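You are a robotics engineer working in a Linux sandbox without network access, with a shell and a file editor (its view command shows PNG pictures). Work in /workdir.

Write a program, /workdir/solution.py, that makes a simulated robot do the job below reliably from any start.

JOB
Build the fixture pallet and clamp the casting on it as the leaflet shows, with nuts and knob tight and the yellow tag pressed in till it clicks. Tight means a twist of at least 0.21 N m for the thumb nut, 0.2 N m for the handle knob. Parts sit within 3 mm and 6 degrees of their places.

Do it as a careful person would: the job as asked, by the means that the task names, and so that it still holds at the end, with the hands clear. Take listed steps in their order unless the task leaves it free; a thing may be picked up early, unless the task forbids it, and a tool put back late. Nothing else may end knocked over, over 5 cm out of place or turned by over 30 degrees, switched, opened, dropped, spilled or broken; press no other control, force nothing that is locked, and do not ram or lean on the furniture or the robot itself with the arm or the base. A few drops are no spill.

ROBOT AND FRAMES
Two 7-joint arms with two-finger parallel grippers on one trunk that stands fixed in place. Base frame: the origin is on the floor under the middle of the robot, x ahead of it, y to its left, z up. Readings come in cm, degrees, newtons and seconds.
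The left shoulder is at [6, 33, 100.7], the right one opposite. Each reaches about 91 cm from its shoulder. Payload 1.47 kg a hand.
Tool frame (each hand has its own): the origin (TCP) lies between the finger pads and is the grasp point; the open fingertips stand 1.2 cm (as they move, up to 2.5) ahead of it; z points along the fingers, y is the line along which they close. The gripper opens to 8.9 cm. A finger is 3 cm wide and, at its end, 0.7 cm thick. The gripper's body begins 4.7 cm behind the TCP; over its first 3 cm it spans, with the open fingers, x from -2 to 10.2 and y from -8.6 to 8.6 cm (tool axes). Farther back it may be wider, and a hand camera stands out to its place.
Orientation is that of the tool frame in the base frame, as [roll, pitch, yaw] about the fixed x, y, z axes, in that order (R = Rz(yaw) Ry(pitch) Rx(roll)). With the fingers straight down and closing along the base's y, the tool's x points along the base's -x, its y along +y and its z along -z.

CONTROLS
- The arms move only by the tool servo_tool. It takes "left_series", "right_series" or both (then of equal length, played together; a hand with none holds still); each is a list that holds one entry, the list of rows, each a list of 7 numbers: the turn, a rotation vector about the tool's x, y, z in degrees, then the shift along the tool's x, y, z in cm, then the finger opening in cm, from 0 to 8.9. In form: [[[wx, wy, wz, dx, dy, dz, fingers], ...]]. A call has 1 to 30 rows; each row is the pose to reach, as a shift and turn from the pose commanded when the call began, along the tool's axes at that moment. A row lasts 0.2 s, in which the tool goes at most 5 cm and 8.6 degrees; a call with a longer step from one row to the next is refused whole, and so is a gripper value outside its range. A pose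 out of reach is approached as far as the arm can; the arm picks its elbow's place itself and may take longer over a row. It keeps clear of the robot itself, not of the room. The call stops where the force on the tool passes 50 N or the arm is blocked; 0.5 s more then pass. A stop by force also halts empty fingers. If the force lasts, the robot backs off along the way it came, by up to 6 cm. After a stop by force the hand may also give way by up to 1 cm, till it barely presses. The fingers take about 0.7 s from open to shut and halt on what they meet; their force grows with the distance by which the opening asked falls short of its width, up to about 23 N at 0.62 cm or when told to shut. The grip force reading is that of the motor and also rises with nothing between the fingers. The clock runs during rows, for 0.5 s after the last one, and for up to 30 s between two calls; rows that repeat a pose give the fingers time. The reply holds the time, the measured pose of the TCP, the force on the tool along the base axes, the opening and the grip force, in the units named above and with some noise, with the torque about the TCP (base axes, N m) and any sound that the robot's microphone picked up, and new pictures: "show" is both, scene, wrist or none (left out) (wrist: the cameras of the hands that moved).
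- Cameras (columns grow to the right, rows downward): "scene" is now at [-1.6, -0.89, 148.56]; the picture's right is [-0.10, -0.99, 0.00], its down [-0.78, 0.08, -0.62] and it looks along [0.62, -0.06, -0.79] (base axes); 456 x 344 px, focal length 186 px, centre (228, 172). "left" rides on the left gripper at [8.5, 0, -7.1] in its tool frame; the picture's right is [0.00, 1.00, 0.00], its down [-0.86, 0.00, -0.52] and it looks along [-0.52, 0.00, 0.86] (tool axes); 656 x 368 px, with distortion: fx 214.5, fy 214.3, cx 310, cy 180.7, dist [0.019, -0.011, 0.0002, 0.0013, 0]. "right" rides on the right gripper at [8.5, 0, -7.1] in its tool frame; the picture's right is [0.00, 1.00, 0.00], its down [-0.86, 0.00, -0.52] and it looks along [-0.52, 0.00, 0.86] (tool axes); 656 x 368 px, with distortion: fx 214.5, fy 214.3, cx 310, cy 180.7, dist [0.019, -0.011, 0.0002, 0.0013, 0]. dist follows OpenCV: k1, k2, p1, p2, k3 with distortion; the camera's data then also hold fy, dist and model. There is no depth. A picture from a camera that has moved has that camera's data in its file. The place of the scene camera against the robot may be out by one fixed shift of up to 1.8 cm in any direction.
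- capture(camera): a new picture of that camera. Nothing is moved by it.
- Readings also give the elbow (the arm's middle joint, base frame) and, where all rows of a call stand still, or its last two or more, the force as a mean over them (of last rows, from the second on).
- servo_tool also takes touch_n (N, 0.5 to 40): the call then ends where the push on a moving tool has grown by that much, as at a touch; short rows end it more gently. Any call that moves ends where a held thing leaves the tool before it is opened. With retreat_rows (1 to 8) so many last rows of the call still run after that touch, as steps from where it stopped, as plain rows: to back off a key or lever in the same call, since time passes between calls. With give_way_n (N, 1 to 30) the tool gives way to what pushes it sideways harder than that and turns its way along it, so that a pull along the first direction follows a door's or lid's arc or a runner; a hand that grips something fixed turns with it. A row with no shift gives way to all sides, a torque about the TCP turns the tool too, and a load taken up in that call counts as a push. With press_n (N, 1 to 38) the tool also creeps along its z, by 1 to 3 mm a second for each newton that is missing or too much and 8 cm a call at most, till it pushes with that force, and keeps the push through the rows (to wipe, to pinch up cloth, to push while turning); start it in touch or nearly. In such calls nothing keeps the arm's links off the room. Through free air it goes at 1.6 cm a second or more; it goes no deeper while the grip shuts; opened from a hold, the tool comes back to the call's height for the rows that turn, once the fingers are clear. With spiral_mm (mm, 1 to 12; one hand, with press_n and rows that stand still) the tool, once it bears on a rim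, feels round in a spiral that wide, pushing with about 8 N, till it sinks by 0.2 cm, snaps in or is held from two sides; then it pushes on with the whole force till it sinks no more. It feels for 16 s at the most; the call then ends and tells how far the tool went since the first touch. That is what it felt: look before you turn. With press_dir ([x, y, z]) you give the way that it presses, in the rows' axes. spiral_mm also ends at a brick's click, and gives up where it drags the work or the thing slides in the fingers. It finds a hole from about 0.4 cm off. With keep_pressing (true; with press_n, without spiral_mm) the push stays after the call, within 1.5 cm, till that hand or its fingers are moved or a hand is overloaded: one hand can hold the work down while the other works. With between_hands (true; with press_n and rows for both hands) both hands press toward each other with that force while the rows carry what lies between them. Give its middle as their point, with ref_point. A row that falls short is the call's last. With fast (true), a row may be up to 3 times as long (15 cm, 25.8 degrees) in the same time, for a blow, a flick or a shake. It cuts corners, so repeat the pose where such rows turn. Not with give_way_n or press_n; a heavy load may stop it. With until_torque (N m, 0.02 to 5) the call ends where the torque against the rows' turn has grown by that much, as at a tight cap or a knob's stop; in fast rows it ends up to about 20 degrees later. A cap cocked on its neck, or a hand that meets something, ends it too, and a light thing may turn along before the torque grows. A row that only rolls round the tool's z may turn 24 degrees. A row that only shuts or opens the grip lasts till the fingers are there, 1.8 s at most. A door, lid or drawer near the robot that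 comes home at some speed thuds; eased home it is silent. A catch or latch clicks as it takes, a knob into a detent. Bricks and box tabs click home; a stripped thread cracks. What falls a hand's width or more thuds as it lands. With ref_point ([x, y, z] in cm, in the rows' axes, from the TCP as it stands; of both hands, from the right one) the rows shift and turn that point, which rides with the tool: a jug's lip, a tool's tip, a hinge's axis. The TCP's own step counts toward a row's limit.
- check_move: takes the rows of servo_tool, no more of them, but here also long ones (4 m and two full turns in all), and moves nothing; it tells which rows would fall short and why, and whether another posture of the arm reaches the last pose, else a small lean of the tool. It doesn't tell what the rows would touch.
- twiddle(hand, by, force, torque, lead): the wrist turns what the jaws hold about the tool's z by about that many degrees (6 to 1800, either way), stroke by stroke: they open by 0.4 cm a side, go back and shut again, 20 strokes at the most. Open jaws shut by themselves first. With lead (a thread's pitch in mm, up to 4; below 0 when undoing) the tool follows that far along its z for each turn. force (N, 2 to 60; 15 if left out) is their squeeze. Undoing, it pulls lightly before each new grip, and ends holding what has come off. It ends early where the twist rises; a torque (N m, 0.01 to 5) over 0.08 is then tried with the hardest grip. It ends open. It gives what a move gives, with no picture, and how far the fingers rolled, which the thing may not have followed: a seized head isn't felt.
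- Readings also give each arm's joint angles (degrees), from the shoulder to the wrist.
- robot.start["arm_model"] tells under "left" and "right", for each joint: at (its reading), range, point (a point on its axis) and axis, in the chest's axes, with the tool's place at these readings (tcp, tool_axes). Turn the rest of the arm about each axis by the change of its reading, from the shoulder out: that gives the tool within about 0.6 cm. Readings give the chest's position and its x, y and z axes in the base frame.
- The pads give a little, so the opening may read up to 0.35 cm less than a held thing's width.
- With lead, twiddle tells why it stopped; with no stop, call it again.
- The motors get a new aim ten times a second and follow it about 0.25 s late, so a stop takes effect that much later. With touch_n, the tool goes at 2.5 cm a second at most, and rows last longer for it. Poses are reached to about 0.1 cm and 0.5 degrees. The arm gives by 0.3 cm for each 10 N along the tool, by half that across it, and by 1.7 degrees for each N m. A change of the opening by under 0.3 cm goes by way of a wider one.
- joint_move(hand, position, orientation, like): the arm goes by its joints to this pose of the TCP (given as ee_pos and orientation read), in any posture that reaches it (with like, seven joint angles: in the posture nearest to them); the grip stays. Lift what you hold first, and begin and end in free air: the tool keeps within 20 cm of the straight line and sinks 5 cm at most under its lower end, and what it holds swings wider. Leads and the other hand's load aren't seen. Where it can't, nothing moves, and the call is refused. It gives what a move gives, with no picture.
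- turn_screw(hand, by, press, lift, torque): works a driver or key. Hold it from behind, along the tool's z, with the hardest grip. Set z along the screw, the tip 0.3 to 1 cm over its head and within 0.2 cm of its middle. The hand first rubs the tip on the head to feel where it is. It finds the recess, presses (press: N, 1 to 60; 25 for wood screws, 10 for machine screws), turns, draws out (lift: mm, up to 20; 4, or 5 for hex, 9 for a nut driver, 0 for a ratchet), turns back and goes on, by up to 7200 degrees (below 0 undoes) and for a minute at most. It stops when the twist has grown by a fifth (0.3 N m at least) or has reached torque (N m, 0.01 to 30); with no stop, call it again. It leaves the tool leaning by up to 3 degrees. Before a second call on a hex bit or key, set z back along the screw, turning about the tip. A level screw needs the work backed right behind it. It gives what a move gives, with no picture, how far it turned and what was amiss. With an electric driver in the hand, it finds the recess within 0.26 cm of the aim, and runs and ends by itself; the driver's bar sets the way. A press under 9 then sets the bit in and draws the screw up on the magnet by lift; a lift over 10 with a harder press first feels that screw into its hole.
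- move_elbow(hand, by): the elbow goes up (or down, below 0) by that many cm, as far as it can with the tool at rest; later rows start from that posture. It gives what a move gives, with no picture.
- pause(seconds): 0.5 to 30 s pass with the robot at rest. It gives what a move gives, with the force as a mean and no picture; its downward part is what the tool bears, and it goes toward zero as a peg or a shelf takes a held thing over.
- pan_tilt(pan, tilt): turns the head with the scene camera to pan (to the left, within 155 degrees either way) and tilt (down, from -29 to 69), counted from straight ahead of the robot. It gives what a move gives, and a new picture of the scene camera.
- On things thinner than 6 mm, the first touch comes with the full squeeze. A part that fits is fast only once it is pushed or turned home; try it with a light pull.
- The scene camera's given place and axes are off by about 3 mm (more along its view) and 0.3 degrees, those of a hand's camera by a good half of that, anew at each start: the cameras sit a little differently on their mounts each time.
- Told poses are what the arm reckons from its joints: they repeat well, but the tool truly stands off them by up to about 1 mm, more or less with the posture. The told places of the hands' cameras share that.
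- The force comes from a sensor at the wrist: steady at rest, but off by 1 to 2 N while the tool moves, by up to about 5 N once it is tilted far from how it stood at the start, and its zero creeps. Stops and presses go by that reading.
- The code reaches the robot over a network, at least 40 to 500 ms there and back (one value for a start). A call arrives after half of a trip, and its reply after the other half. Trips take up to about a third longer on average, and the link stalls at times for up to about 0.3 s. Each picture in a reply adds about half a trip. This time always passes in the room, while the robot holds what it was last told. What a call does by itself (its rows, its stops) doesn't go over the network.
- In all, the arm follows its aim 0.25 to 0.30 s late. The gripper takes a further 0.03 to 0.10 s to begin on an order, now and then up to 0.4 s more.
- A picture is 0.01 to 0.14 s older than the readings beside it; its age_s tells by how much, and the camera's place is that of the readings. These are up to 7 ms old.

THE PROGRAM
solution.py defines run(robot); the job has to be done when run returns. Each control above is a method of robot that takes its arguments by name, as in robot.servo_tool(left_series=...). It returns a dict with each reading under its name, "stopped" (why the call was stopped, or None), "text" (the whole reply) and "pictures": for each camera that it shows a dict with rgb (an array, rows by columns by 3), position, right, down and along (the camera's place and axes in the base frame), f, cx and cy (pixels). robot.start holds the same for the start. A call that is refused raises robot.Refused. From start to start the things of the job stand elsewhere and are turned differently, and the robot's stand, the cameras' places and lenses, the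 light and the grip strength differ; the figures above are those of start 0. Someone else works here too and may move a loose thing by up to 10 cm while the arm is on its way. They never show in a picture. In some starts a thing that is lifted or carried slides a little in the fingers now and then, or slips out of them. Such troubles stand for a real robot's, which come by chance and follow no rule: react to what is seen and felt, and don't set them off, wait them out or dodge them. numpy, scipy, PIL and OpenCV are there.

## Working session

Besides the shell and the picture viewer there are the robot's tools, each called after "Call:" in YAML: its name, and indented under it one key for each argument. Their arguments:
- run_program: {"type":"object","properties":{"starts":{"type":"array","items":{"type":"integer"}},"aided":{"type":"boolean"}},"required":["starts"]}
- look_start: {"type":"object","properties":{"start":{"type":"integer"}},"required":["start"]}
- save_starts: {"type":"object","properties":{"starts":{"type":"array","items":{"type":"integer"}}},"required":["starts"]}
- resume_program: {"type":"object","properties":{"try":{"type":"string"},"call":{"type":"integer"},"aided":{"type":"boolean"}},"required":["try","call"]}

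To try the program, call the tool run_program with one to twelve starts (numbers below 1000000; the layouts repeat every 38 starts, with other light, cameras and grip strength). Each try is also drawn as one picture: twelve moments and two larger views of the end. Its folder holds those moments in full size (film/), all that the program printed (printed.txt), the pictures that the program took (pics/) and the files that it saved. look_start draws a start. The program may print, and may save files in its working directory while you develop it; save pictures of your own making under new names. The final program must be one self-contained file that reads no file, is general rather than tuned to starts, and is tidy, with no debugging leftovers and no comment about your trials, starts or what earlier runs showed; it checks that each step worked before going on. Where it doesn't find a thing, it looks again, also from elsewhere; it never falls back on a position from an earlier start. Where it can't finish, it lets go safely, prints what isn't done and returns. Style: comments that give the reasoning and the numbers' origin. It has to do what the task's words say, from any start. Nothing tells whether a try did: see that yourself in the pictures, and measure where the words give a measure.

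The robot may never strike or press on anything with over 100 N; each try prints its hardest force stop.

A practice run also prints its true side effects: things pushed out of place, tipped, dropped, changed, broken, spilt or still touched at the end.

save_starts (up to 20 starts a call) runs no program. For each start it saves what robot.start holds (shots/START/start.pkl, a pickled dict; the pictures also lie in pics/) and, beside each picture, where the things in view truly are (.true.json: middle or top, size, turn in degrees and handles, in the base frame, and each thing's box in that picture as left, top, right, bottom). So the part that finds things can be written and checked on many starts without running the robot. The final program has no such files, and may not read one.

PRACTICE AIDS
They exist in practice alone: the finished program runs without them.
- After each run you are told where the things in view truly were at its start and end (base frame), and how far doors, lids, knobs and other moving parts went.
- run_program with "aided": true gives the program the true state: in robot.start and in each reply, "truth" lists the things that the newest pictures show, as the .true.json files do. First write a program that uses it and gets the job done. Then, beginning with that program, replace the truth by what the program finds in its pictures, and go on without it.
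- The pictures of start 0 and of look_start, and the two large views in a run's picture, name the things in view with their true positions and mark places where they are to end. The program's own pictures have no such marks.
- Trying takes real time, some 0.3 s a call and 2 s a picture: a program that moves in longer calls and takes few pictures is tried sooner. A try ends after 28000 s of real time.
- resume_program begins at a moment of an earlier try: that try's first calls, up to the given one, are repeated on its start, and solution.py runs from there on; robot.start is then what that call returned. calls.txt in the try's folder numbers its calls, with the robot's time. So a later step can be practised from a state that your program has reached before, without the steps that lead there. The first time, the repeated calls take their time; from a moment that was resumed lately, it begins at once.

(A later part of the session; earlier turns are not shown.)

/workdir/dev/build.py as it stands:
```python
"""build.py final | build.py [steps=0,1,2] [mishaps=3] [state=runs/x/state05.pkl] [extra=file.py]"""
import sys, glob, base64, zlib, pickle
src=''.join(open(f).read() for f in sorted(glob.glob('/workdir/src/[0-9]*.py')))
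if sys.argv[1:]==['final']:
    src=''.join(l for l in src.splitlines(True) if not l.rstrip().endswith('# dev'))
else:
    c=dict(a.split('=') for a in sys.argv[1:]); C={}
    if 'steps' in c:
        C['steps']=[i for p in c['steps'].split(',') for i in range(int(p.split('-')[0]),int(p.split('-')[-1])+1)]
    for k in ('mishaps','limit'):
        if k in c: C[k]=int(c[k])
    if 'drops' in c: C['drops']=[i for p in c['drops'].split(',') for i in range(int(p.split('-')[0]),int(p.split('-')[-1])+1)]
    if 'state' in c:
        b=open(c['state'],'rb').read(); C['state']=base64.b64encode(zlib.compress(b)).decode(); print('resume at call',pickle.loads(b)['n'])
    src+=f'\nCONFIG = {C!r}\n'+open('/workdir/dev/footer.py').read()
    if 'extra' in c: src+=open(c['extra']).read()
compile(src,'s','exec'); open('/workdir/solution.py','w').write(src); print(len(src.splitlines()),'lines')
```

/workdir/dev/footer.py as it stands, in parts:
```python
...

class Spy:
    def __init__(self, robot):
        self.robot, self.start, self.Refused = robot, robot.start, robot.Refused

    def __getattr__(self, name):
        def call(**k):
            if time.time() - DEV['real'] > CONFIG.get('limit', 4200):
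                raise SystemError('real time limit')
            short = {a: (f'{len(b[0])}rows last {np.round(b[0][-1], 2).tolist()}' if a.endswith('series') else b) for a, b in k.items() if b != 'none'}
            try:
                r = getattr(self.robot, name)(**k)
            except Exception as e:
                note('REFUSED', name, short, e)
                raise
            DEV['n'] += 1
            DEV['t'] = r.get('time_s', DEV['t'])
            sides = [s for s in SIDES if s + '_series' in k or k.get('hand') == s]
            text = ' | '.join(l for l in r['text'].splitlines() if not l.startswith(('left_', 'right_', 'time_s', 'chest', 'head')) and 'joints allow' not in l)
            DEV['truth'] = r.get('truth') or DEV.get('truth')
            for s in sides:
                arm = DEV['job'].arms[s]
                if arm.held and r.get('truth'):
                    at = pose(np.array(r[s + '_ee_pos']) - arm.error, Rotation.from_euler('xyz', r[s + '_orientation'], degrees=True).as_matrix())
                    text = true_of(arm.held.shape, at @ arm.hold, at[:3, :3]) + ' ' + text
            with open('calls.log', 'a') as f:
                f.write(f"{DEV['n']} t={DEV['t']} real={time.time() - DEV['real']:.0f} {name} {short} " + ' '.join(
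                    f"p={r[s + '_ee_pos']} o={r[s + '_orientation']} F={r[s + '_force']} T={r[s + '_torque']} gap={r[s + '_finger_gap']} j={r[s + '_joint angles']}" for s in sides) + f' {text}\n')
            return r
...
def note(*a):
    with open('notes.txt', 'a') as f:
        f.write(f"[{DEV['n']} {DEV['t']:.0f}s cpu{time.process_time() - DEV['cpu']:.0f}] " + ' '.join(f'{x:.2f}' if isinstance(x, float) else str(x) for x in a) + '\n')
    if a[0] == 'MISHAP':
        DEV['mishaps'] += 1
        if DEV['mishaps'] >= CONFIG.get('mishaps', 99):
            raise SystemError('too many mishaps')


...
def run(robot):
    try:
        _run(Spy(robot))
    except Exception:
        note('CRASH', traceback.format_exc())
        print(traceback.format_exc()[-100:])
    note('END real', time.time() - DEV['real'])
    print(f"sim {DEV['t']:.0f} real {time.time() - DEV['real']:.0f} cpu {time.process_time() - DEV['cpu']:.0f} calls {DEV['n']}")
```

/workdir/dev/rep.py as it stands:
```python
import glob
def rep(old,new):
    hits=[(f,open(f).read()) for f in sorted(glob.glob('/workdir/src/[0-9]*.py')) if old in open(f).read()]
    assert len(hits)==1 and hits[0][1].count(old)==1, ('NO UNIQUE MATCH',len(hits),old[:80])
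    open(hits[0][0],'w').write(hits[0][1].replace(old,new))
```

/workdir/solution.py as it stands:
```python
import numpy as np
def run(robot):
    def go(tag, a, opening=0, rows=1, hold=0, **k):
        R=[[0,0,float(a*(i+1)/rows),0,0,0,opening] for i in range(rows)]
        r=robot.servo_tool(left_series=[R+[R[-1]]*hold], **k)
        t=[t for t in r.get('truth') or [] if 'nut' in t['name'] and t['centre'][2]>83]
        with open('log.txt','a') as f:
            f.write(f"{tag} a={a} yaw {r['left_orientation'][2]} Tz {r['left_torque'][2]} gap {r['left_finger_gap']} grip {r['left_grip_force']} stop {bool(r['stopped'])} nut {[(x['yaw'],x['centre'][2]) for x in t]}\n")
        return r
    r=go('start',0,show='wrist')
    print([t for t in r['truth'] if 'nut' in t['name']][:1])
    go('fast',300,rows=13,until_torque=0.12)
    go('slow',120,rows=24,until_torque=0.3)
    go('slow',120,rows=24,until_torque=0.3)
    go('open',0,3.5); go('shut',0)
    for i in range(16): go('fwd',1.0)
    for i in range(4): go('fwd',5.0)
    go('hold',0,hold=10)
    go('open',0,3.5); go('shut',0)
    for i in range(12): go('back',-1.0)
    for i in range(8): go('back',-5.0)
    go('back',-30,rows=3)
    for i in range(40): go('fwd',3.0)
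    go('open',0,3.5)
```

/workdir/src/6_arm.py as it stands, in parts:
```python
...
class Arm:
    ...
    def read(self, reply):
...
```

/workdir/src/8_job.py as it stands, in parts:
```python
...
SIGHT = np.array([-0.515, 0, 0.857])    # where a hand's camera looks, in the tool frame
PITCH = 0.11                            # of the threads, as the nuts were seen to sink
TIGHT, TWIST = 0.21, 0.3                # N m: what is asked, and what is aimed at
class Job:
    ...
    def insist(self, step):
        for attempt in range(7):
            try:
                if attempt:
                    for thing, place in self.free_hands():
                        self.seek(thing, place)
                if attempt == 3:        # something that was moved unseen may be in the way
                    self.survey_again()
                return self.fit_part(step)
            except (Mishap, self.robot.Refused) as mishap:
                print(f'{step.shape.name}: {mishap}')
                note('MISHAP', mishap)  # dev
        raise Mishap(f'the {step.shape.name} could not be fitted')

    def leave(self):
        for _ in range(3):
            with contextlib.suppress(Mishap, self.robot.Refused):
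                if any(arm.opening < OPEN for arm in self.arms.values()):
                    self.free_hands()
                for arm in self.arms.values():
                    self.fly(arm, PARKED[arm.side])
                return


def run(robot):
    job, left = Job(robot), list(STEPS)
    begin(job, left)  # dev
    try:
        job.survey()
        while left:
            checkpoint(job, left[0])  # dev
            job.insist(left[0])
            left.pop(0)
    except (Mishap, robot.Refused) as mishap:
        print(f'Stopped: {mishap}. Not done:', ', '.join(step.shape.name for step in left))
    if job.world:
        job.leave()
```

```bash
cd /workdir; cat src/4_world.py src/7_plan.py
```

```text
# ---------------------------------------------------------------- the pallet

PLATE = 77.2        # height of the pallet's top
# The bushes in the pallet's frame (x away from the robot), with the radii of their bright rings.
BUSHES = np.array([[7.4, 4.0, 0], [7.4, -4.0, 0], [-7.4, 4.0, 0], [-7.4, -4.0, 0], [10.6, -6.6, 0], [-10.4, 6.2, 0]])
BUSH_RINGS = [(0.62, 1.03)] * 5 + [(0.85, 1.25)]


def peak(score):
    """Where a map is highest, to a fraction of a cell, counted from its middle; None if on its border."""
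    i, j = np.unravel_index(score.argmax(), score.shape)
    if not (0 < i < score.shape[0] - 1 and 0 < j < score.shape[1] - 1):
        return None
    shift = [0.5 * (a - c) / (a - 2 * b + c - 1e-9) for a, b, c in (score[i - 1:i + 2, j], score[i, j - 1:j + 2])]
    return np.array([i, j]) + shift - (np.array(score.shape) - 1) / 2


def rough_pallet(scene):
    """The pallet within about 3 cm, as the dark plate with its tongue in the head's picture."""
    middle = np.array([60, 5, PLATE])
    template = np.ones((82, 47), np.float32)        # 2 cells a cm, centred on the plate
    template[16:66, 6:41] = template[5:16, 14:33] = 0
    score = cv2.matchTemplate(np.log(scene.from_above(middle, 48, 2) + 10), template[:72], cv2.TM_CCOEFF_NORMED)
    found = peak(score)
    if found is None or score.max() < 0.5:
        return None
    return pose(middle + np.r_[found / 2 + (2.5, 0), 0])


def sight_bushes(view, pallet, slack):
    """The pixels of the bushes that show whole within slack of where they are expected."""
    sightings = []
    for k, place in enumerate(apply(pallet, BUSHES)):
        if view.sees(place + circle(1.6, 0, 6)).all() and angle(view.eye - place, Z) < 58:
            inner, outer = BUSH_RINGS[k]
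            a = np.arange(-int(12 * outer + 5), int(12 * outer + 5) + 1) / 12
            radius = np.hypot(*np.meshgrid(a, a))
            template = blur(((radius > inner) & (radius < outer)).astype(np.float32), 1.2)
            score = cv2.matchTemplate(view.from_above(place, outer + 0.45 + slack, 12), template, cv2.TM_CCOEFF_NORMED)
            found = peak(score)
            if found is not None and score.max() > 0.8:
                u, v, _ = view.project([place + np.r_[found / 12, 0]])
                sightings.append((k, u[0], v[0]))
    return sightings


def small(step):
    """A pose from a shift and a turn."""
    return pose(step[:3], turn(step[3:6]))


def calibrate(views, pallet):
    """Finds the pallet and how each camera truly sits on its hand, from the bushes seen at many turns of the wrists.

    views maps each hand to its views, which get the corrected mounts. Returns the pallet, what each arm's own
    error adds to its place, and the number of sightings by the worse camera.
    """
    def unpack(v):
        return pose(pallet[:3, 3] + v[:3], turn(Z * v[3]) @ pallet[:3, :3]), v[4:16].reshape(2, 6), v[16:].reshape(2, 3)

    def misses(v):
        place, mounts, errors = unpack(v)
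        # The cameras are off by about 0.2 cm and 0.2 degrees, the arms by up to 0.1 cm, a sighting by 0.3 pixels.
        rows = [v[4:16] / 0.2, v[16:] / 0.06, [(place[2, 3] - PLATE) / 0.03]]
        for side, mount, error in zip(views, mounts, errors):
            for view, sightings in seen[side]:
                view.mount = small(mount)
                u, w, _ = view.project(apply(place, BUSHES[sightings[:, 0].astype(int)]) + error)
                rows += [(u - sightings[:, 1]) / 0.3, (w - sightings[:, 2]) / 0.3]
        return np.concatenate(rows)

    # Bushes lie 3.7 cm apart at the least, so first try starts that are near enough not to mix them up.
    starts = [pose(np.r_[shift, 0]) @ pallet for shift in grid((-3, -1.5, 0, 1.5, 3), (-1.5, 0, 1.5))]
    pallet = max(starts, key=lambda T: sum(len(sight_bushes(v, T, 1.1)) for side in views for v in views[side]))
    for slack in (1.3, 0.4):
        seen = {side: [(v, np.array(s)) for v in views[side] if (s := sight_bushes(v, pallet, slack))] for side in views}
        result = least_squares(lambda v: misses(v - 10), np.full(22, 10.), loss='soft_l1', diff_step=1e-3)
        pallet, mounts, errors = unpack(result.x - 10)
        for side, mount in zip(views, mounts):
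            for view in views[side]:
                view.mount = small(mount)
    return pallet, dict(zip(views, errors)), min(sum(len(s) for _, s in seen[side]) for side in views)



# ---------------------------------------------------------------- ways to hold and move a part

RIM = spin(Z, 18) @ pose((9.55, 0, 0)) @ spin(Z, -90)      # the casting's wall midway between two lugs, y pointing out
# Where the pads may press: a frame whose y is the closing line, the width there, the stretch along its z, and
# what a hold off the middle costs.
HANDLES = {
    POST: [(pose(), 2.1, -1.7, 3.3)],
    TAG: [(pose(), 2.4, -0.25, 0.85)],
    DATUM: [(pose(), 1.8, -1.6, -0.1)],
    PILLAR: [(pose(), 3.55, -2.3, 2.3)],
    SPIGOT: [(pose(), 3.4, 0.25, 1.45), (pose(), 7.9, -1.45, -0.3)],
    NUT: [(pose(), 2.75, -0.2, 0.8)],
    BLOCK: [(pose(), 4.8, -1.1, 1.1)],
    KNOB: [(pose(), 2.7, -0.2, 1.15)],
    SLEEVE: [(pose(), 1.8, -4.45, 4.45)],
    FINGER: [(spin(Z, a), 1.8, -0.5, 0.5) for a in (0, 180)]
    + [(spin(Z, a) @ pose((x, 0, 0)), 4.8, -0.5, 0.5, 2 * abs(x)) for a in (90, 270) for x in (-0.6, 0, 0.6)],
    WASHER: [(pose(), 2.3, -0.25, 0.25)],
}
# A part that has rolled against something can often still be taken by its two ends.
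ENDS = {shape: [(spin(X, 90), shape.high - shape.low, -radius, radius, 0.5)]
        for shape, radius in ((POST, 0.58), (TAG, 0.8), (DATUM, 0.56), (PILLAR, 1.5), (NUT, 0.8), (KNOB, 0.9))}
REVERSIBLE = (PILLAR, SLEEVE, WASHER, FINGER, BLOCK)       # the same either way up
SAGGING = RIM @ spin(X, -5) @ inverse(RIM)      # the casting hangs down by about 5 degrees from a grip on its wall
SLANT = 0.8         # the casting's wall is that much thinner than the room it takes between the open pads
CLEARANCE = 0.35    # between each open pad and the part, at the least; twice that where there is room
SLIDE = 3.5         # how far a part may slide down between the pads and still be held
HOP = 2.5           # what it costs to put a part down and grip it anew, against a cost of about 1 for an awkward pose
SIDES = list(SHOULDERS)


@functools.cache
def hand_points(width, opening, step=2.6):
    """Points on the hand as it closes from opening to width: on the pads' edges, and step apart on the rest."""
    boxes = np.array([gripper_boxes(opening), gripper_boxes(width)])
    boxes = np.stack([boxes[:, :, 0].min(0), boxes[:, :, 1].max(0)], 1)
    pads = [p[(np.isclose(p, low) | np.isclose(p, high)).sum(1) > 1]
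            for low, high in boxes[[0, 1, 2, 5, 6, 7]] for p in [box_points(low, high, 0.8)]]
    rest = [box_points(low, high, step * (1.3 if high[2] < -14 else 1)) for low, high in boxes[[3, 4, *range(8, len(boxes))]]]
    return [np.vstack(points).astype(np.float32) for points in (pads, rest)]


@functools.cache
def grips(shape):
    """All useful tool poses in the part's frame, with the width gripped and a cost that falls as the hold gets firmer.

    The tool may be pitched about the closing line, and the pads may sit off the middle to get by a neighbour.
    """
    if shape is CASTING:    # it prises the pads apart unless they slant like its wall and reach down to its floor
        tips = RIM @ pose((0, -0.6, -1.15)) @ spin(X, -8) @ spin(Z, [0, 180]) @ pose(axes=DOWN)
        return tips @ pose(-fingertip(1.2) * Z), np.full(2, 1.2 + SLANT), np.zeros(2)
    poses, widths, costs = [], [], []
    for frame, width, low, high, *extra in HANDLES[shape] + ENDS.get(shape, []):
        tip, half = fingertip(width), (high - low) / 2
        pitches = [0] if frame[2, 1] else np.arange(-90, 91, 15) if shape in REVERSIBLE else np.arange(-180, 180, 15)
        asides = np.arange(-3, 4) * 0.6 if half > 2 else np.arange(-2, 3) * 0.5
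        pitch, aside, depth = grid(pitches, asides, np.arange(min(0.1, 1.5 - half), max(1.4, half), 0.3 if half > 1 else 0.2)).T
        T = pose(Z * (low + half), turn(np.outer(pitch, Y)) @ DOWN) @ pose(np.c_[aside, 0 * aside, depth - tip])
        x, _, z = np.moveaxis(apply(inverse(T), np.outer(span(low, high, 0.05), Z)), -1, 0)
        inward = np.minimum.reduce([tip - z, 4.3 - tip + z, 1.6 - abs(x), 0.7 * (1.2 + tip - z - abs(x))])
        touching, safely = ((inward > margin).mean(1) * 2 * half for margin in (0.05, 0.4))
        T = frame @ T
        free = ~shape.holds(apply(T, np.vstack(hand_points(width + 0.5, width + 0.5))), 0.1).any(1)
        good = (touching >= min(1.3 * half, 1.6) - 0.05) & free
        poses += list(T[good])
        widths += [width] * good.sum()
        firmness = np.minimum((touching + safely) / 2 / min(2 * half, 3.4), 1)
        costs += list((2.4 * (1 - firmness) ** 1.5 + 0.35 * abs(aside) + sum(extra))[good])
    return np.array(poses), np.array(widths), np.array(costs)


def variants(shape, T):
    """The poses in which the part looks the same as at T. For a tilted round part one of them has its y level."""
    if shape.round:
        level = np.cross(Z, T[:3, 2]) if abs(T[2, 2]) < 0.9999 else np.cross(T[:3, 2], X)
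        T = pose(T[:3, 3], np.transpose([np.cross(unit(level), T[:3, 2]), unit(level), T[:3, 2]]))
    poses = T @ spin(Z, np.arange(0, 360, 15 if shape.round else RESTS[shape][0][1]))
    return np.concatenate([poses, poses @ spin(X, 180)]) if shape in REVERSIBLE else poses


class Obstacles:
    """A height map. What clears it at a pose also clears it all the way straight up."""

    def __init__(self, heights):
        self.heights, self.widened = heights, {}

    def top(self, points, width):
        """The highest thing within width of each point."""
        if width not in self.widened:
            disc = cv2.getStructuringElement(cv2.MORPH_ELLIPSE, (2 * round(width / CELL) + 1,) * 2)
            self.widened[width] = cv2.dilate(self.heights, disc).ravel()
        i, j = (points[..., 0] / CELL + 0.5).astype(np.int32), (points[..., 1] / CELL + 100 / CELL + 0.5).astype(np.int32)
        return self.widened[width].take(i * self.heights.shape[1] + j, mode='clip')

    def room(self, tools, points, width):
        points = apply(tools.astype(np.float32), points)
        return (points[..., 2] - self.top(points, width)).min(-1)

    def cost(self, tools, width):
        """0 where the hand has room to spare, more where it is tight, inf where it would touch."""
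        cost = np.zeros(len(tools))
        pads, coarse = hand_points(width, width + 2 * CLEARANCE)
        fine = hand_points(width, width + 2 * CLEARANCE, 1.3)[1]
        # The room asked for sideways also bridges the gaps between the points.
        for few, spare, many, beside, below in ((pads, 0.8, pads, 0.2, 0.12), (coarse, 2.0, fine, 0.6, 0.4)):
            for chunk in np.array_split(np.flatnonzero(np.isfinite(cost)), len(cost) // 1000 + 1):
                tight = chunk[self.room(tools[chunk], few, spare) < below + 0.08]
                cost[tight] += np.where(self.room(tools[tight], few, beside) < below, np.inf, 0.4)
                tight = tight[np.isfinite(cost[tight])] if many is not few else tight[:0]
                cost[tight[self.room(tools[tight], many, beside) < below]] = np.inf
        return cost

    def admit(self, tool, width, opening):
        pads, rest = hand_points(width, opening, 1.3)
        return self.room(tool[None], pads, 0.2)[0] > 0.12 and self.room(tool[None], rest, 0.6)[0] > 0.4

    def lifts(self, tools, opening, load=None, least=9):
        """By how much each pose has to rise for the hand and its load to travel freely.

        That is 2 cm clear all round, and of anything least high: a standing sleeve may have been moved unseen.
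        """
        points = apply(tools, np.vstack(hand_points(opening, opening)))
        if load is not None:
            points = np.concatenate([points, apply(tools, load) - (SLIDE - 2) * Z], 1)
        return np.maximum(np.maximum(self.top(points, 2.4), TABLE + least) + 2 - points[..., 2], 0).max(-1)


def handling(shape, poses, obstacles, lift, usable=True):
    """What it costs [arm, pose, grip] to have the hand on a part at each of the poses, and lift higher up."""
    holds, widths, _ = grips(shape)
    upright, askew = -poses[:, 2, :3] @ holds[:, :3, 2].T, abs(poses[:, 2, :3] @ holds[:, :3, 1].T)
    # The hand comes straight down with a finger on either side, so the closing line has to be about level.
    p, g = np.nonzero((upright > np.cos(np.radians(62))) & (askew < 0.36) & usable)
    tools = poses[p] @ holds[g]
    cost = np.array([np.maximum(strain(side, tools, obstacles), strain(side, raised(tools, lift))) for side in SIDES])
    cost += 0.7 * (angle(tools[:, :3, 2], -Z) / 45) ** 1.5 + 3 * askew[p, g]
    for width in set(widths):
        some = np.flatnonzero(np.isfinite(cost).any(0) & (widths[g] == width))
        cost[:, some] += obstacles.cost(tools[some], width)
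    table = np.full((2, len(poses), len(holds)), np.inf, np.float32)
    table[:, p, g] = cost
    return table


def room_to_turn(table):
    """For a table over a round part's variants: through how many of them each hold can go on clockwise."""
    free = table < LAST_RESORT
    return np.cumprod([np.roll(free, k, 1) for k in range(table.shape[1])], 0).sum(0) - 1


def touching(points, obstacles, arms, most=45):
    """The best way to have the shut fingertips on the points, one after another: its cost, the arm and the first pose."""
    leans = np.vstack([np.zeros(3)] + [circle(lean, 0, 8) for lean in range(15, most + 1, 15)])
    axes = (turn(leans)[:, None] @ turn(np.outer(np.arange(0, 360, 30), Z)) @ DOWN).reshape(-1, 3, 3)
    corners = apply(pose(axes=axes), grid((-1.2, 1.2), (-0.7, 0.7), [fingertip(0)]))
    lowest = corners[..., 2:] < corners[..., 2:].min(1, keepdims=True) + 0.1
    tools = pose(points[:, None] - (corners * lowest).sum(1) / lowest.sum(1), axes)
    cost = np.mean([obstacles.cost(T, 0) + np.array([strain(side, T, obstacles) for side in SIDES]) for T in tools], 0) \
        + angle(axes[:, :, 2], -Z) / 30 + [np.dot((1 / 100, 1 / 300), difference(tools[0], arms[side].at)) for side in SIDES]
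    k, i = np.unravel_index(cost.argmin(), cost.shape)
    return cost.min(), arms[SIDES[k]], tools[0, i]


class Plan:
    """One pick and place: which hand takes which thing how, and where it puts it."""

    def __init__(self, cost, thing, side, start, grip, goal, final):
        holds, widths, _ = grips(thing.shape)
        self.cost, self.thing, self.side, self.goal, self.final = cost, thing, side, goal, final
        self.grasp, self.hold, self.width = start @ holds[grip], inverse(holds[grip]), widths[grip]


class Planner:
    """Finds the cheapest way to bring a part to its step's seat, if need be by way of free spots where it is gripped anew.

    Without a step, the part only has to get out of the way.
    """

    def __init__(self, world, arms, shape, step=None):
        self.world, self.arms, self.shape, self.step = world, arms, shape, step
        self.holds, _, self.grip_costs = grips(shape)

    def at_start(self, thing, without=(), also=()):
        starts = variants(self.shape, thing.pose)
        table = handling(self.shape, starts, Obstacles(self.world.heights([thing, *without], also)), 12)
        for k, side in enumerate(SIDES):    # other things being equal, the hand stays as it is
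            p, g = np.nonzero(np.isfinite(table[k]))
            distance, turned = difference(starts[p] @ self.holds[g], self.arms[side].at)
            table[k, p, g] += 0.3 * ramp(turned, 0, 60) + turned / 900 + distance / 300
        return starts, table + self.grip_costs

    def at_goal(self, without):
        step = self.step
        goals = variants(self.shape, raised(self.world.pallet @ step.seat, step.drop))
        # The casting is level only if the hand leans by as much as it sags.
        sag = SAGGING if self.shape is CASTING else np.eye(4)
        table = handling(self.shape, goals @ sag, Obstacles(self.world.heights(without)), step.lift)
        if step.screwed:     # the thread has to catch before the fingers can let go
            room = room_to_turn(table)
            table += np.where(room < 4, np.inf, 1.5 * np.maximum(1 - room / 16, 0))
        return goals, table

    def direct(self, thing, starts, table, goals, at_goal):
        # A part that was found leaning may sit askew in the fingers, so it had better be laid down once.
        total = table + at_goal.min(1, keepdims=True) + 2 * HOP * (thing.leaning and not thing.moved)
        k, p, g = np.unravel_index(total.argmin(), total.shape)
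        return Plan(total.min(), thing, SIDES[k], starts[p], g, goals[at_goal[k, :, g].argmin()], True)

    def any_grip(self, thing):
        starts, table = self.at_start(thing)
        k, p, g = np.unravel_index(table.argmin(), table.shape)
        return Plan(table.min(), thing, SIDES[k], starts[p], g, None, False)

    def spots(self, thing, count=7):
        """Free level places for the part, spread out, that are easy for both arms."""
        world, obstacles = self.world, Obstacles(self.world.heights([thing]))
        places = apply(world.pallet, grid(span(-22, 15, 1.5), span(-50, 50, 1.5), [0]))
        places[:, 2] = world.floor(places)
        size = round(self.shape.radius + 0.8, 1)
        rims = places[:, None] + circle(size, 0, 8)
        good = world.on_table(places, size + 2) & (places[:, 2] < PLATE - 1) & (np.ptp(world.floor(rims), axis=1) < 0.1)
        good &= obstacles.top(places, size) < places[:, 2] + 0.1
        if world.rack is not None:
            good &= np.linalg.norm(places[:, None, :2] - world.on_rack(RACK_HOLES)[:, :2], axis=2).min(1) > size + 0.5
        if self.step is None:       # it will stay for a while, so not where the hands have work
            for busy, radius in [(world.on_pallet((-4, 0, 0)), 22)] + ([] if thing.pose is None else [(thing.place, 10)]):
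                good &= np.linalg.norm((places - busy)[:, :2], axis=1) > radius
        places = places[good]
        away = np.array([np.linalg.norm((places - shoulder)[:, :2], axis=1) for shoulder in SHOULDERS.values()])
        cost = ramp(away.max(0), 60, 90) * 3 + ramp(-away.min(0), -36, -24)
        cost += sum(0.4 * (obstacles.top(places, width) > places[:, 2] + rise) for width, rise in ((4, 0.5), (4, 2), (6, 2)))
        chosen = []
        while len(chosen) < count and np.isfinite(cost).any():
            chosen.append(places[cost.argmin()])
            cost[np.linalg.norm(places - chosen[-1], axis=1) < 7] = np.inf
        return chosen, obstacles

    def roundabout(self, thing, starts, table, to_go, thorough=False):
        """The first move of the best way with up to two stops. to_go is the cost [arm, grip] at the seat."""
        shape, grip_costs = self.shape, self.grip_costs
        spots, obstacles = self.spots(thing)
        tilted = (abs(thing.pose[2, 2]) if shape in REVERSIBLE else thing.pose[2, 2]) < 0.8
        rests = [turn(Z * yaw) @ axes for axes, period in RESTS[shape] for yaw in range(0, period or 1, 45)
                 if axes is UPRIGHT or abs(axes[2, 2]) % 1 < 0.01 and (tilted or shape in (POST, DATUM, SLEEVE))]
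        # When a nut or the tag is turned by a right angle, a corner of the pads gets to the table a little before it.
        laid, stood = {NUT: 0.55, TAG: 0.75}.get(shape, 0) * (thing.pose[2, 2] < -0.8), 0.3 * (shape is TAG and thing.pose[2, 2] < 0.3)
        heights = [(laid if abs(axes[2, 2]) < 0.1 else stood) - (shape.surface @ axes.T)[:, 2].min() for axes in rests]
        stops = [variants(shape, pose(spot + height * Z, axes)) for spot in spots for axes, height in zip(rests, heights)]
        if not stops or not np.isfinite(table).any():
            return Plan(np.inf, thing, SIDES[0], starts[0], 0, None, False)
        # To save time, the firmer ones of the grips are tried first: of those at the start, at the seat and in between.
        usable = (grip_costs <= np.median(grip_costs) + 0.3) | thorough
        for costs in table.min((0, 1)), to_go.min(0) + grip_costs:
            good = np.flatnonzero(costs < costs.min() + 5)
            usable[good[np.argsort(grip_costs[good])[:150]]] = True
        at_stops = handling(shape, np.concatenate(stops), obstacles, 12, usable).reshape(2, len(stops), len(starts), -1)
        best = at_stops.min(2)
        # Standing on a thin stem is shaky.
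        extra = HOP + np.array([1.5 * (shape in (POST, DATUM) and stop[0, 2, 2] > 0.9) for stop in stops])
        values = extra + (best + (to_go + grip_costs)[:, None]).min((0, 2)) if self.step else extra
        onward = (best + values[:, None]).min(1)
        values = np.minimum(values, extra + (best + (onward + grip_costs)[:, None]).min((0, 2)))
        onward = best + values[:, None]
        total = table + onward.min(1, keepdims=True)
        if total.min() > LAST_RESORT and not thorough:
            return self.roundabout(thing, starts, table, to_go, True)
        k, p, g = np.unravel_index(total.argmin(), total.shape)
        stop = onward[k, :, g].argmin()
        return Plan(total.min(), thing, SIDES[k], starts[p], g, stops[stop][at_stops[k, stop, :, g].argmin()], False)

    def best(self, things):
        starts = [(thing, *self.at_start(thing)) for thing in things]
        plans, to_go = [], np.zeros((2, len(self.holds)))
        if self.step:
            goals, at_goal = self.at_goal(things if len(things) == 1 else ())
            plans, to_go = [self.direct(*start, goals, at_goal) for start in starts], at_goal.min(1)
        if min([plan.cost for plan in plans] + [np.inf]) > HOP + 2:
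            plans += [self.roundabout(*start, to_go) for start in starts]
        return min(plans, key=lambda plan: plan.cost)

    def in_the_way(self, things):
        """The loose neighbours that make the things hard to grip, the worst first."""
        blame = []
        for thing in things:
            near = [other for other in self.world.others(thing) if not other.placed and other.shape is not CASTING
                    and np.linalg.norm(other.place - thing.place) < 25]

            def cost(without):
                return min(self.at_start(thing, without)[1].min(), 2 * LAST_RESORT)

            now, freed = cost([]), cost(near)
            if freed < now - HOP:
                # What is gained if it goes, and what is lost if it is the only one that stays.
                blame += [(now - cost([other]) + cost(set(near) - {other}) - freed, other) for other in near]
        return [other for gain, other in sorted(blame, key=lambda pair: -pair[0]) if gain > HOP]

    def nudges(self, thing):
        """Ways to make a thing fit to be gripped with the shut fingertips: a low one is slid with them on its top,
        and the block is pushed over if it stands on its side.

        Each is a cost, the thing, the arm, the tool's first pose, the shift, and the force to press down with.
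        """
        world, obstacles = self.world, Obstacles(self.world.heights([thing]))
        inside, floor = apply(thing.pose, self.shape.inside), world.floor(thing.place, self.shape)
        top = apply(thing.pose, self.shape.surface)[:, 2].max()
        if self.shape is BLOCK and top > floor + 4.5 and abs(thing.pose[2, 2]) < 0.3:
            for way in np.outer((1, -1), unit(thing.pose[:3, 2] * (1, 1, 0))):
                point, there = np.r_[thing.place[:2], top - 0.9] - 3.2 * way, thing.place + 3.5 * way
                cost, arm, tool = touching(np.linspace(point, point + 4 * way, 3), obstacles, self.arms, 15)
                cost += 2 * (obstacles.top(there, 3) > floor + 0.1) + 10 * (not world.on_table(there, 5))
                yield cost, thing, arm, tool, 4 * way, 0
        for shift in np.vstack([circle(length, 0, 16) for length in (3, 6, 9)]) if top < floor + 3.7 else []:
            # What it lies against may seem to overlap it, so the first bit of the way isn't checked.
            way, there = inside + np.linspace(1.2 * unit(shift), shift, 12)[:, None], Thing(self.shape, pose(shift) @ thing.pose)
            if (obstacles.top(way, 0) < way[..., 2]).all() and world.on_table(there.place, 3) and world.floor(there.place) == floor:
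                point = np.r_[thing.place[:2], min(top, 2 * thing.place[2] - floor)] + 0.4 * unit(shift)
                cost, arm, tool = touching(np.linspace(point, point + shift, 3), obstacles, self.arms)
                if np.isfinite(cost):
                    after = min(self.at_start(there, [thing])[1].min(), LAST_RESORT + np.hypot(*there.place[:2]) / 3)
                    yield cost + after + np.linalg.norm(shift) / 10, thing, arm, tool, shift, 4
```

```bash
cd /workdir/dev; cat > /tmp/e.py <<'EOF'
from rep import rep
rep("""            except (Mishap, self.robot.Refused) as mishap:
                print(f'{step.shape.name}: {mishap}')""", """            except Exception as mishap:     # whatever it was, the next try starts with free hands and a new look
                print(f'{step.shape.name}: {mishap}')""")
rep("with contextlib.suppress(Mishap, self.robot.Refused):\n                if any(arm.opening", "with contextlib.suppress(Exception):\n                if any(arm.opening")
rep("    except (Mishap, robot.Refused) as mishap:\n        print(f'Stopped", "    except Exception as mishap:\n        note('MISHAP', mishap)  # dev\n        print(f'Stopped")
rep("# of the threads, as the nuts were seen to sink", "# of the threads, measured by how far a nut sinks in a turn")
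EOF
PYTHONPATH=. python /tmp/e.py
python - <<'EOF'
s=open('/workdir/dev/footer.py').read()
s=s.replace("raise SystemError('real time limit')","raise Halt('real time limit')").replace("raise SystemError('too many mishaps')","raise Halt('too many mishaps')")
s=s.replace("class Spy:","class Halt(BaseException):\n    pass\n\n\nclass Spy:")
s=s.replace("    if a[0] == 'MISHAP':\n","    if a[0] == 'MISHAP':\n        if not isinstance(a[1], Mishap):\n            note('CRASH', traceback.format_exc())\n")
s=s.replace("    except Exception:\n        note('CRASH', traceback.format_exc())\n        print","    except (Exception, Halt):\n        note('CRASH', traceback.format_exc())\n        print")
open('/workdir/dev/footer.py','w').write(s)
EOF
cd /workdir; python dev/build.py final; python -m pyflakes solution.py 2>&1 | head; cd dev; time python t8.py 3 37 24 21 11 5
```

```text
2296 lines
python3.13: No module named pyflakes
3 32s nger:59@153L  nut:43@90?
5 27s post:60@90 post:49@90
11 32s llar:87@90 post:80@90 post:58@90
21 46s knob:44@90? post:55@90
24 19s llar:73@90 post:55@90
37 26s post:39@90
real	1m46.372s
user	3m1.326s
sys	0m2.890s
```

```bash
cd /workdir; python dev/build.py limit=5400
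```

```text
2459 lines
```

Call:
run_program:
  starts: [75,81,84,99]

```text
start 75: the program ran to its end; ended at 1500 s after 553 calls; force stops 0; side effects: none; picture: runs/025_start75/film.png
truly, at the start (base frame, cm): rest post middle [71.1, 20.3, 77.3], turned -156.0 degrees; rest post middle [53.4, -40.8, 75.1], turned -3.0 degrees; rest post middle [29.3, -11.2, 77.3], turned 69.0 degrees; rest post middle [46.9, -6.9, 77.3], turned -164.0 degrees; centre pillar middle [67.1, -34.7, 76.3], turned 138.0 degrees; locating spigot middle [51.3, 23.6, 75.5], turned 91.0 degrees; datum ball middle [68.9, -22.5, 76.7], turned -37.0 degrees; handle block middle [37.4, 29.3, 75.1], turned 5.0 degrees; casting middle [58.0, 44.2, 75.7], turned 89.0 degrees; clamp sleeve middle [61.0, -27.0, 80.1], turned -90.0 degrees; clamp finger middle [35.1, -13.3, 76.1], turned 50.0 degrees; clamp washer middle [37.5, -27.0, 76.6], turned -90.0 degrees; clamp sleeve middle [61.0, -34.0, 80.1], turned -90.0 degrees; clamp finger middle [62.6, -41.0, 74.5], turned -42.0 degrees; clamp washer middle [37.5, -34.0, 76.6], turned -90.0 degrees; thumb nut middle [44.6, -29.7, 76.4], turned -66.0 degrees
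truly, at the end (base frame, cm): rest post middle [45.6, 2.0, 79.4], turned 27.0 degrees; rest post middle [45.6, 10.0, 79.4], turned -125.0 degrees; rest post middle [60.4, 2.0, 79.4], turned 16.0 degrees; centre pillar middle [53.0, 6.0, 79.5], turned 76.0 degrees; locating spigot middle [53.0, 6.0, 83.2], turned -58.0 degrees; handle block middle [37.8, 6.0, 77.9], turned -90.0 degrees; casting middle [53.0, 6.0, 84.4], turned 54.0 degrees; clamp sleeve middle [43.5, -1.6, 81.7], turned 75.0 degrees; clamp finger middle [61.6, 12.8, 86.6], turned -141.0 degrees; clamp washer middle [62.5, 13.6, 87.3], turned -30.0 degrees; clamp sleeve middle [62.6, 13.6, 81.7], turned -75.0 degrees; clamp finger middle [44.4, -0.9, 86.6], turned 38.0 degrees; clamp washer middle [43.4, -1.6, 87.3], turned -46.0 degrees; thumb nut middle [62.5, 13.6, 88.4], turned 31.0 degrees; thumb nut middle [53.0, 6.0, 85.5], turned 25.0 degrees; thumb nut middle [43.4, -1.6, 88.4], turned 142.0 degrees
sim 1500 real 2364 cpu 125 calls 553

start 81: the program ran to its end; ended at 1883 s after 690 calls; force stops 0; side effects: none; picture: runs/025_start81/film.png
truly, at the start (base frame, cm): rest post middle [45.1, -35.6, 77.3], turned -15.0 degrees; rest post middle [68.0, -46.6, 75.1], turned -175.0 degrees; rest post middle [59.8, -51.1, 77.3], turned -38.0 degrees; rest post middle [83.9, -36.8, 75.1], turned -91.0 degrees; centre pillar middle [45.8, -28.9, 76.3], turned -26.0 degrees; locating spigot middle [47.9, 25.2, 75.5], turned 40.0 degrees; datum ball middle [83.5, -27.9, 76.7], turned 82.0 degrees; handle block middle [49.9, 53.6, 75.1], turned -94.0 degrees; casting middle [67.6, 27.7, 75.7], turned 78.0 degrees; clamp sleeve middle [76.0, -32.0, 80.1], turned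 -90.0 degrees; clamp finger middle [55.9, -36.9, 76.1], turned 90.0 degrees; clamp washer middle [52.5, -32.0, 76.6], turned -90.0 degrees; clamp sleeve middle [76.0, -39.0, 80.1], turned -90.0 degrees; clamp finger middle [70.4, -32.9, 76.1], turned 17.0 degrees; clamp washer middle [52.5, -39.0, 76.6], turned -90.0 degrees; thumb nut middle [46.8, 2.6, 74.8], turned 81.0 degrees
truly, at the end (base frame, cm): rest post middle [75.4, 5.0, 79.4], turned -73.0 degrees; rest post middle [60.6, 5.0, 79.4], turned 162.0 degrees; rest post middle [60.6, -3.0, 79.4], turned 154.0 degrees; locating spigot middle [68.0, 1.0, 83.2], turned -139.0 degrees; datum ball middle [78.6, -5.5, 78.8], turned 112.0 degrees; handle block middle [52.8, 1.0, 77.9], turned 90.0 degrees; casting middle [68.0, 1.0, 84.4], turned 90.0 degrees; clamp sleeve middle [58.5, -6.6, 81.7], turned 165.0 degrees; clamp finger middle [59.4, -5.9, 86.6], turned 38.0 degrees; clamp washer middle [77.5, 8.6, 87.3], turned -45.0 degrees; clamp sleeve middle [77.5, 8.6, 81.7], turned 120.0 degrees; clamp finger middle [76.6, 7.9, 86.6], turned -142.0 degrees; thumb nut middle [68.0, 1.0, 85.5], turned -124.0 degrees; thumb nut middle [58.5, -6.6, 88.4], turned -82.0 degrees; thumb nut middle [77.5, 8.6, 88.4], turned 7.0 degrees; handle knob middle [52.8, 1.0, 80.5], turned 19.0 degrees
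sim 1883 real 2950 cpu 140 calls 690

start 84: the program ran to its end; ended at 1539 s after 577 calls; force stops 0; side effects: none; picture: runs/025_start84/film.png
truly, at the start (base frame, cm): rest post middle [36.9, -4.5, 77.3], turned 102.0 degrees; rest post middle [76.5, -5.3, 77.3], turned -58.0 degrees; rest post middle [58.3, -46.6, 75.1], turned 177.0 degrees; rest post middle [71.7, -12.9, 77.3], turned 49.0 degrees; centre pillar middle [52.9, -10.8, 75.8], turned 4.0 degrees; locating spigot middle [47.1, 19.1, 75.5], turned 6.0 degrees; datum ball middle [74.7, -40.7, 76.7], turned -67.0 degrees; handle block middle [47.3, 35.3, 75.1], turned -119.0 degrees; casting middle [64.9, 31.0, 75.7], turned -86.0 degrees; clamp sleeve middle [66.0, -32.0, 80.1], turned -90.0 degrees; clamp finger middle [46.0, -12.4, 74.5], turned -177.0 degrees; clamp washer middle [42.5, -32.0, 76.6], turned -90.0 degrees; clamp sleeve middle [66.0, -39.0, 80.1], turned -90.0 degrees; clamp finger middle [50.2, -44.9, 74.5], turned 50.0 degrees; clamp washer middle [42.5, -39.0, 76.6], turned -90.0 degrees; thumb nut middle [71.7, -28.8, 74.8], turned 21.0 degrees
truly, at the end (base frame, cm): rest post middle [65.4, 5.0, 79.4], turned -113.0 degrees; rest post middle [50.6, 5.0, 79.4], turned -164.0 degrees; rest post middle [50.6, -3.0, 79.4], turned 35.0 degrees; centre pillar middle [58.0, 1.0, 79.5], turned -9.0 degrees; locating spigot middle [58.0, 1.0, 83.2], turned -143.0 degrees; handle block middle [42.8, 1.0, 77.9], turned 90.0 degrees; casting middle [58.0, 0.9, 84.4], turned -53.0 degrees; clamp sleeve middle [48.5, -6.6, 81.7], turned -120.0 degrees; clamp finger middle [49.4, -5.9, 86.6], turned 38.0 degrees; clamp washer middle [67.5,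 8.5, 87.4], turned 31.0 degrees; clamp sleeve middle [67.5, 8.5, 81.7], turned -59.0 degrees; clamp finger middle [66.6, 7.8, 86.6], turned -142.0 degrees; clamp washer middle [48.5, -6.6, 87.4], turned -10.0 degrees; thumb nut middle [48.4, -6.6, 88.4], turned 118.0 degrees; thumb nut middle [58.0, 1.0, 85.5], turned 145.0 degrees; thumb nut middle [67.5, 8.6, 88.4], turned 142.0 degrees
rest post: the rest post slipped from the fingers
handle block: the handle block slipped from the fingers
sim 1538 real 2477 cpu 102 calls 577

start 99: the program ran to its end; ended at 1314 s after 555 calls; force stops 0; side effects: none; picture: runs/025_start99/film.png
truly, at the start (base frame, cm): rest post middle [70.3, -15.9, 77.3], turned 3.0 degrees; rest post middle [43.4, -44.2, 77.3], turned 103.0 degrees; rest post middle [76.6, -23.6, 75.1], turned -72.0 degrees; rest post middle [67.8, -26.2, 75.1], turned 84.0 degrees; centre pillar middle [63.8, -39.6, 76.3], turned -167.0 degrees; locating spigot middle [38.4, 28.1, 75.5], turned -91.0 degrees; datum ball middle [68.8, -2.6, 76.7], turned 120.0 degrees; handle block middle [36.2, 42.3, 75.1], turned 94.0 degrees; casting middle [59.2, 44.4, 75.7], turned -17.0 degrees; clamp sleeve middle [61.0, -27.0, 80.1], turned -90.0 degrees; clamp finger middle [36.5, -8.4, 75.4], turned -95.0 degrees; clamp washer middle [37.5, -27.0, 76.6], turned -90.0 degrees; clamp sleeve middle [61.0, -34.0, 80.1], turned -90.0 degrees; clamp finger middle [67.2, -18.2, 74.5], turned -103.0 degrees; clamp washer middle [37.5, -34.0, 76.6], turned -90.0 degrees; thumb nut middle [40.4, -20.7, 76.4], turned 27.0 degrees
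truly, at the end (base frame, cm): rest post middle [60.4, 10.1, 79.4], turned -106.0 degrees; rest post middle [45.6, 2.0, 79.4], turned -131.0 degrees; rest post middle [45.6, 10.1, 79.4], turned -12.0 degrees; centre pillar middle [53.0, 6.0, 79.5], turned 144.0 degrees; locating spigot middle [53.0, 6.1, 83.2], turned 119.0 degrees; handle block middle [37.8, 6.0, 77.9], turned -90.0 degrees; casting middle [53.0, 6.0, 84.4], turned -22.0 degrees; clamp sleeve middle [43.5, -1.6, 81.7], turned -89.0 degrees; clamp finger middle [44.4, -0.8, 86.6], turned 38.0 degrees; clamp washer middle [62.5, 13.7, 87.4], turned -109.0 degrees; clamp sleeve middle [62.5, 13.6, 81.7], turned -150.0 degrees; clamp finger middle [61.5, 12.9, 86.6], turned -144.0 degrees; clamp washer middle [43.5, -1.6, 87.3], turned -44.0 degrees; thumb nut middle [53.0, 6.0, 85.5], turned -132.0 degrees; thumb nut middle [62.5, 13.6, 88.4], turned 149.0 degrees; thumb nut middle [43.4, -1.6, 88.4], turned -153.0 degrees
sim 1314 real 2170 cpu 120 calls 555
```

```bash
cd /workdir; python dev/s.py 025; grep -h "pull up" runs/025_*/notes.txt; grep -hi "crack\|thud\|leant\|blocked" runs/025_*/calls.log | cut -c1-60,300-600 | head -20
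```

```text
## 025_start75
0post@12 64s/53 UGp | 1post@25 33s/39 Gp | 2post@38 134s/163 2 <42:seek <rest post [ 36.28 -25.95  77.92] z[0.12 0.>  <43:seek <rest post ?>>  <55:survey again rack (array([ 48.97, -23.5 ,  74.8 > UGp | 3post@70 101s/119 U2G2Gp | 4tag@101 46s/54 GpP | 5ball@121 30s/30 Gp | 6pill@132 34s/38 Gp | 7spig@145 35s/37 Gp | 8nut@157 209s/334 Gpt....... PULL [0.14 0.15 0.19 0.26 0.28 0.26 0.35 0.36]  | 9bloc@236 35s/30 Gp | 10knob@249 146s/222 Gpt....... PULL [0.14 0.19 0.19 0.23 0.21 0.33 0.32]  | 11slee@314 52s/63 UGp | 12slee@330 38s/52 Gp | 13cast@343 40s/43 Gp | 14fing@359 44s/49 2Gp | 15fing@374 35s/46 Gp | 16wash@388 35s/43 Gp | 17wash@400 34s/45 Gp | 18nut@414 159s/432 Gpt....... PULL [0.02 0.19 0.27 0.3  0.35 0.35]  | 19nut@481 157s/371 Gpt........ PULL [0.1  0.11 0.15 0.19 0.19 0.24 0.25 0.34 0.36] 
## 025_start81
0post@12 74s/68 Gp | 1post@28 34s/39 Gp | 2post@40 44s/53 2Gp | 3post@54 212s/254  <54:aside <clamp sleeve [ 76.   -39.01  80.05] z[0. > UG2 <73:aside <clamp sleeve [ 76.   -32.02  80.05] z[0. > GG2Gp | 4tag@113 54s/57 GpP | 5ball@134 35s/36 Gp | 6pill@146 41s/50 Gp | 7spig@161 38s/43 Gp | 8nut@174 261s/402 GpSt................ PULL [0.19 0.13 0.14 0.18 0.3  0.31 0.34]  | 9bloc@271 32s/33 Gp | 10knob@282 155s/265 Gpt....... PULL [0.21 0.23 0.32 0.4 ]  | 11slee@344 52s/60 Gp | 12slee@359 46s/58 Gp | 13cast@372 45s/46 Gp | 14fing@389 81s/102 GGpS | 15fing@417 34s/37 Gp | 16wash@430 45s/62  <432:notice <thumb nut [ 48.6  -43.55  74.8 ] z[0. 0.> GpS | 17wash@446 45s/65 UGpS | 18nut@463 361s/816 2GGpt............................. PULL [0.29 0.35 0.41]  | 19nut@624 152s/301 Gpt....... PULL [0.11 0.12 0.17 0.19 0.2  0.28 0.33 0.38] 
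## 025_start84
0post@11 191s/201 UG <20:MISHAP the rest post slipped from the fingers>  <25:seek <rest post [61.69  3.89 78.25] z[-0.96 -0.2> 2G2Gp | 1post@60 29s/35 Gp | 2post@73 36s/45 Gp | 3post@87 76s/106 2GpS | 4tag@108 50s/57 GpP | 5ball@129 30s/30 Gp | 6pill@140 58s/76 2GpS | 7spig@159 39s/41 UGp | 8nut@173 156s/252 Gpt....... PULL [0.16 0.19 0.14 0.09 0.05 0.08 0.1  0.17 0.2  0.24 0.26 0.32 0.36]  | 9bloc@245 61s/53 G <252:MISHAP the handle block slipped from the fingers>  <257:seek <handle block [44.98 14.84 75.1 ] z[0. 0. 1> Gp | 10knob@269 155s/231 Gpt....... PULL [0.13 0.14 0.17 0.21 0.28 0.34 0.37]  | 11slee@334 49s/62 Gp | 12slee@349 38s/60 Gp | 13cast@362 40s/43 Gp | 14fing@378 69s/111 2GpS | 15fing@398 38s/46 Gp | 16wash@412 37s/50 Gp | 17wash@426 28s/33 Gp | 18nut@437 161s/482 Gpt....... PULL [0.11 0.13 0.15 0.18 0.21 0.24 0.28 0.31 0.32]  | 19nut@505 158s/368 Gpt....... PULL [0.11 0.1  0.06 0.07 0.13 0.18 0.19 0.24 0.25 0.27 0.31 0.34] 
## 025_start99
0post@11 64s/60 U2Gp | 1post@28 42s/45 U2Gp | 2post@43 91s/117 2G2Gp | 3post@73 87s/105 2G2Gp | 4tag@103 41s/49 GpP | 5ball@123 26s/29 Gp | 6pill@135 31s/38 Gp | 7spig@148 32s/37 Gp | 8nut@160 135s/253 Gpt....... PULL [0.15 0.11 0.04 0.16 0.18 0.22 0.26 0.27 0.34 0.35]  | 9bloc@226 28s/28 Gp | 10knob@239 138s/195 Gpt....... PULL [0.22 0.21 0.28 0.28 0.3  0.37 0.43]  | 11slee@304 39s/37 Gp | 12slee@317 33s/43 Gp | 13cast@330 40s/42 UGp | 14fing@348 47s/80 GpS | 15fing@364 66s/87 2GGp | 16wash@390 25s/29 Gp | 17wash@402 33s/48 GpS | 18nut@418 130s/370 Gpt....... PULL [0.11 0.13 0.16 0.19 0.19 0.24 0.29 0.28 0.26 0.25 0.2  0.17 0.12]  | 19nut@488 152s/394 Gpt....... PULL [0.14 0.19 0.18 0.23 0.26 0.33 0.43] 
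[233 721s cpu97]   pull up [0.14 0.15 0.19 0.26 0.28 0.26 0.35 0.36] [-0.4 -0.5  0.6] 27.80
[311 901s cpu101]   pull up [0.14 0.19 0.19 0.23 0.21 0.33 0.32] [ 1.3 -1.1 -0.8] 28.20
[478 1339s cpu123]   pull up [0.02 0.19 0.27 0.3  0.35 0.35] [-3.9 -1.8  0.2] 27.40
[548 1490s cpu125]   pull up [0.1  0.11 0.15 0.19 0.19 0.24 0.25 0.34 0.36] [ 0.4  3.2 -0.3] 28.30
[268 830s cpu104]   pull up [0.19 0.13 0.14 0.18 0.3  0.31 0.34] [-0.1 -0.6 -0.8] 28.10
[341 1018s cpu108]   pull up [0.21 0.23 0.32 0.4 ] [ 3.4 -0.9 -0.3] 27.50
[621 1727s cpu137]   pull up [0.29 0.35 0.41] [ 1.2 -2.5 -0.9] 27.90
[685 1871s cpu140]   pull up [0.11 0.12 0.17 0.19 0.2  0.28 0.33 0.38] [ 1.   1.6 -0.1] 27.90
[242 699s cpu72]   pull up [0.16 0.19 0.14 0.09 0.05 0.08 0.1  0.17 0.2  0.24 0.26 0.32 0.36] [-0.2 -0.3 -0.3] 27.70
[331 916s cpu78]   pull up [0.13 0.14 0.17 0.21 0.28 0.34 0.37] [-0.1 -0.7  0.4] 27.90
[502 1376s cpu100]   pull up [0.11 0.13 0.15 0.18 0.21 0.24 0.28 0.31 0.32] [ 0.  -0.5 -0.1] 28.10
[572 1527s cpu102]   pull up [0.11 0.1  0.06 0.07 0.13 0.18 0.19 0.24 0.25 0.27 0.31 0.34] [-2.2 -5.   1.4] 27.60
[223 579s cpu82]   pull up [0.15 0.11 0.04 0.16 0.18 0.22 0.26 0.27 0.34 0.35] [ 0.7  3.9 -0.5] 27.90
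[301 746s cpu87]   pull up [0.22 0.21 0.28 0.28 0.3  0.37 0.43] [-0.6  1.4  0.1] 28.20
[485 1159s cpu118]   pull up [0.11 0.13 0.16 0.19 0.19 0.24 0.29 0.28 0.26 0.25 0.2  0.17 0.12] [-0.6  2.2 -0.3] 27.80
[550 1304s cpu120]   pull up [0.14 0.19 0.18 0.23 0.26 0.33 0.43] [ 0.5 -0.9  0. ] 27.70
20 t=91.4 real=139 servo_tool {'left_series': '24rows last [left hand): the held thing left the tool; the commanded pose is now the measured one
```

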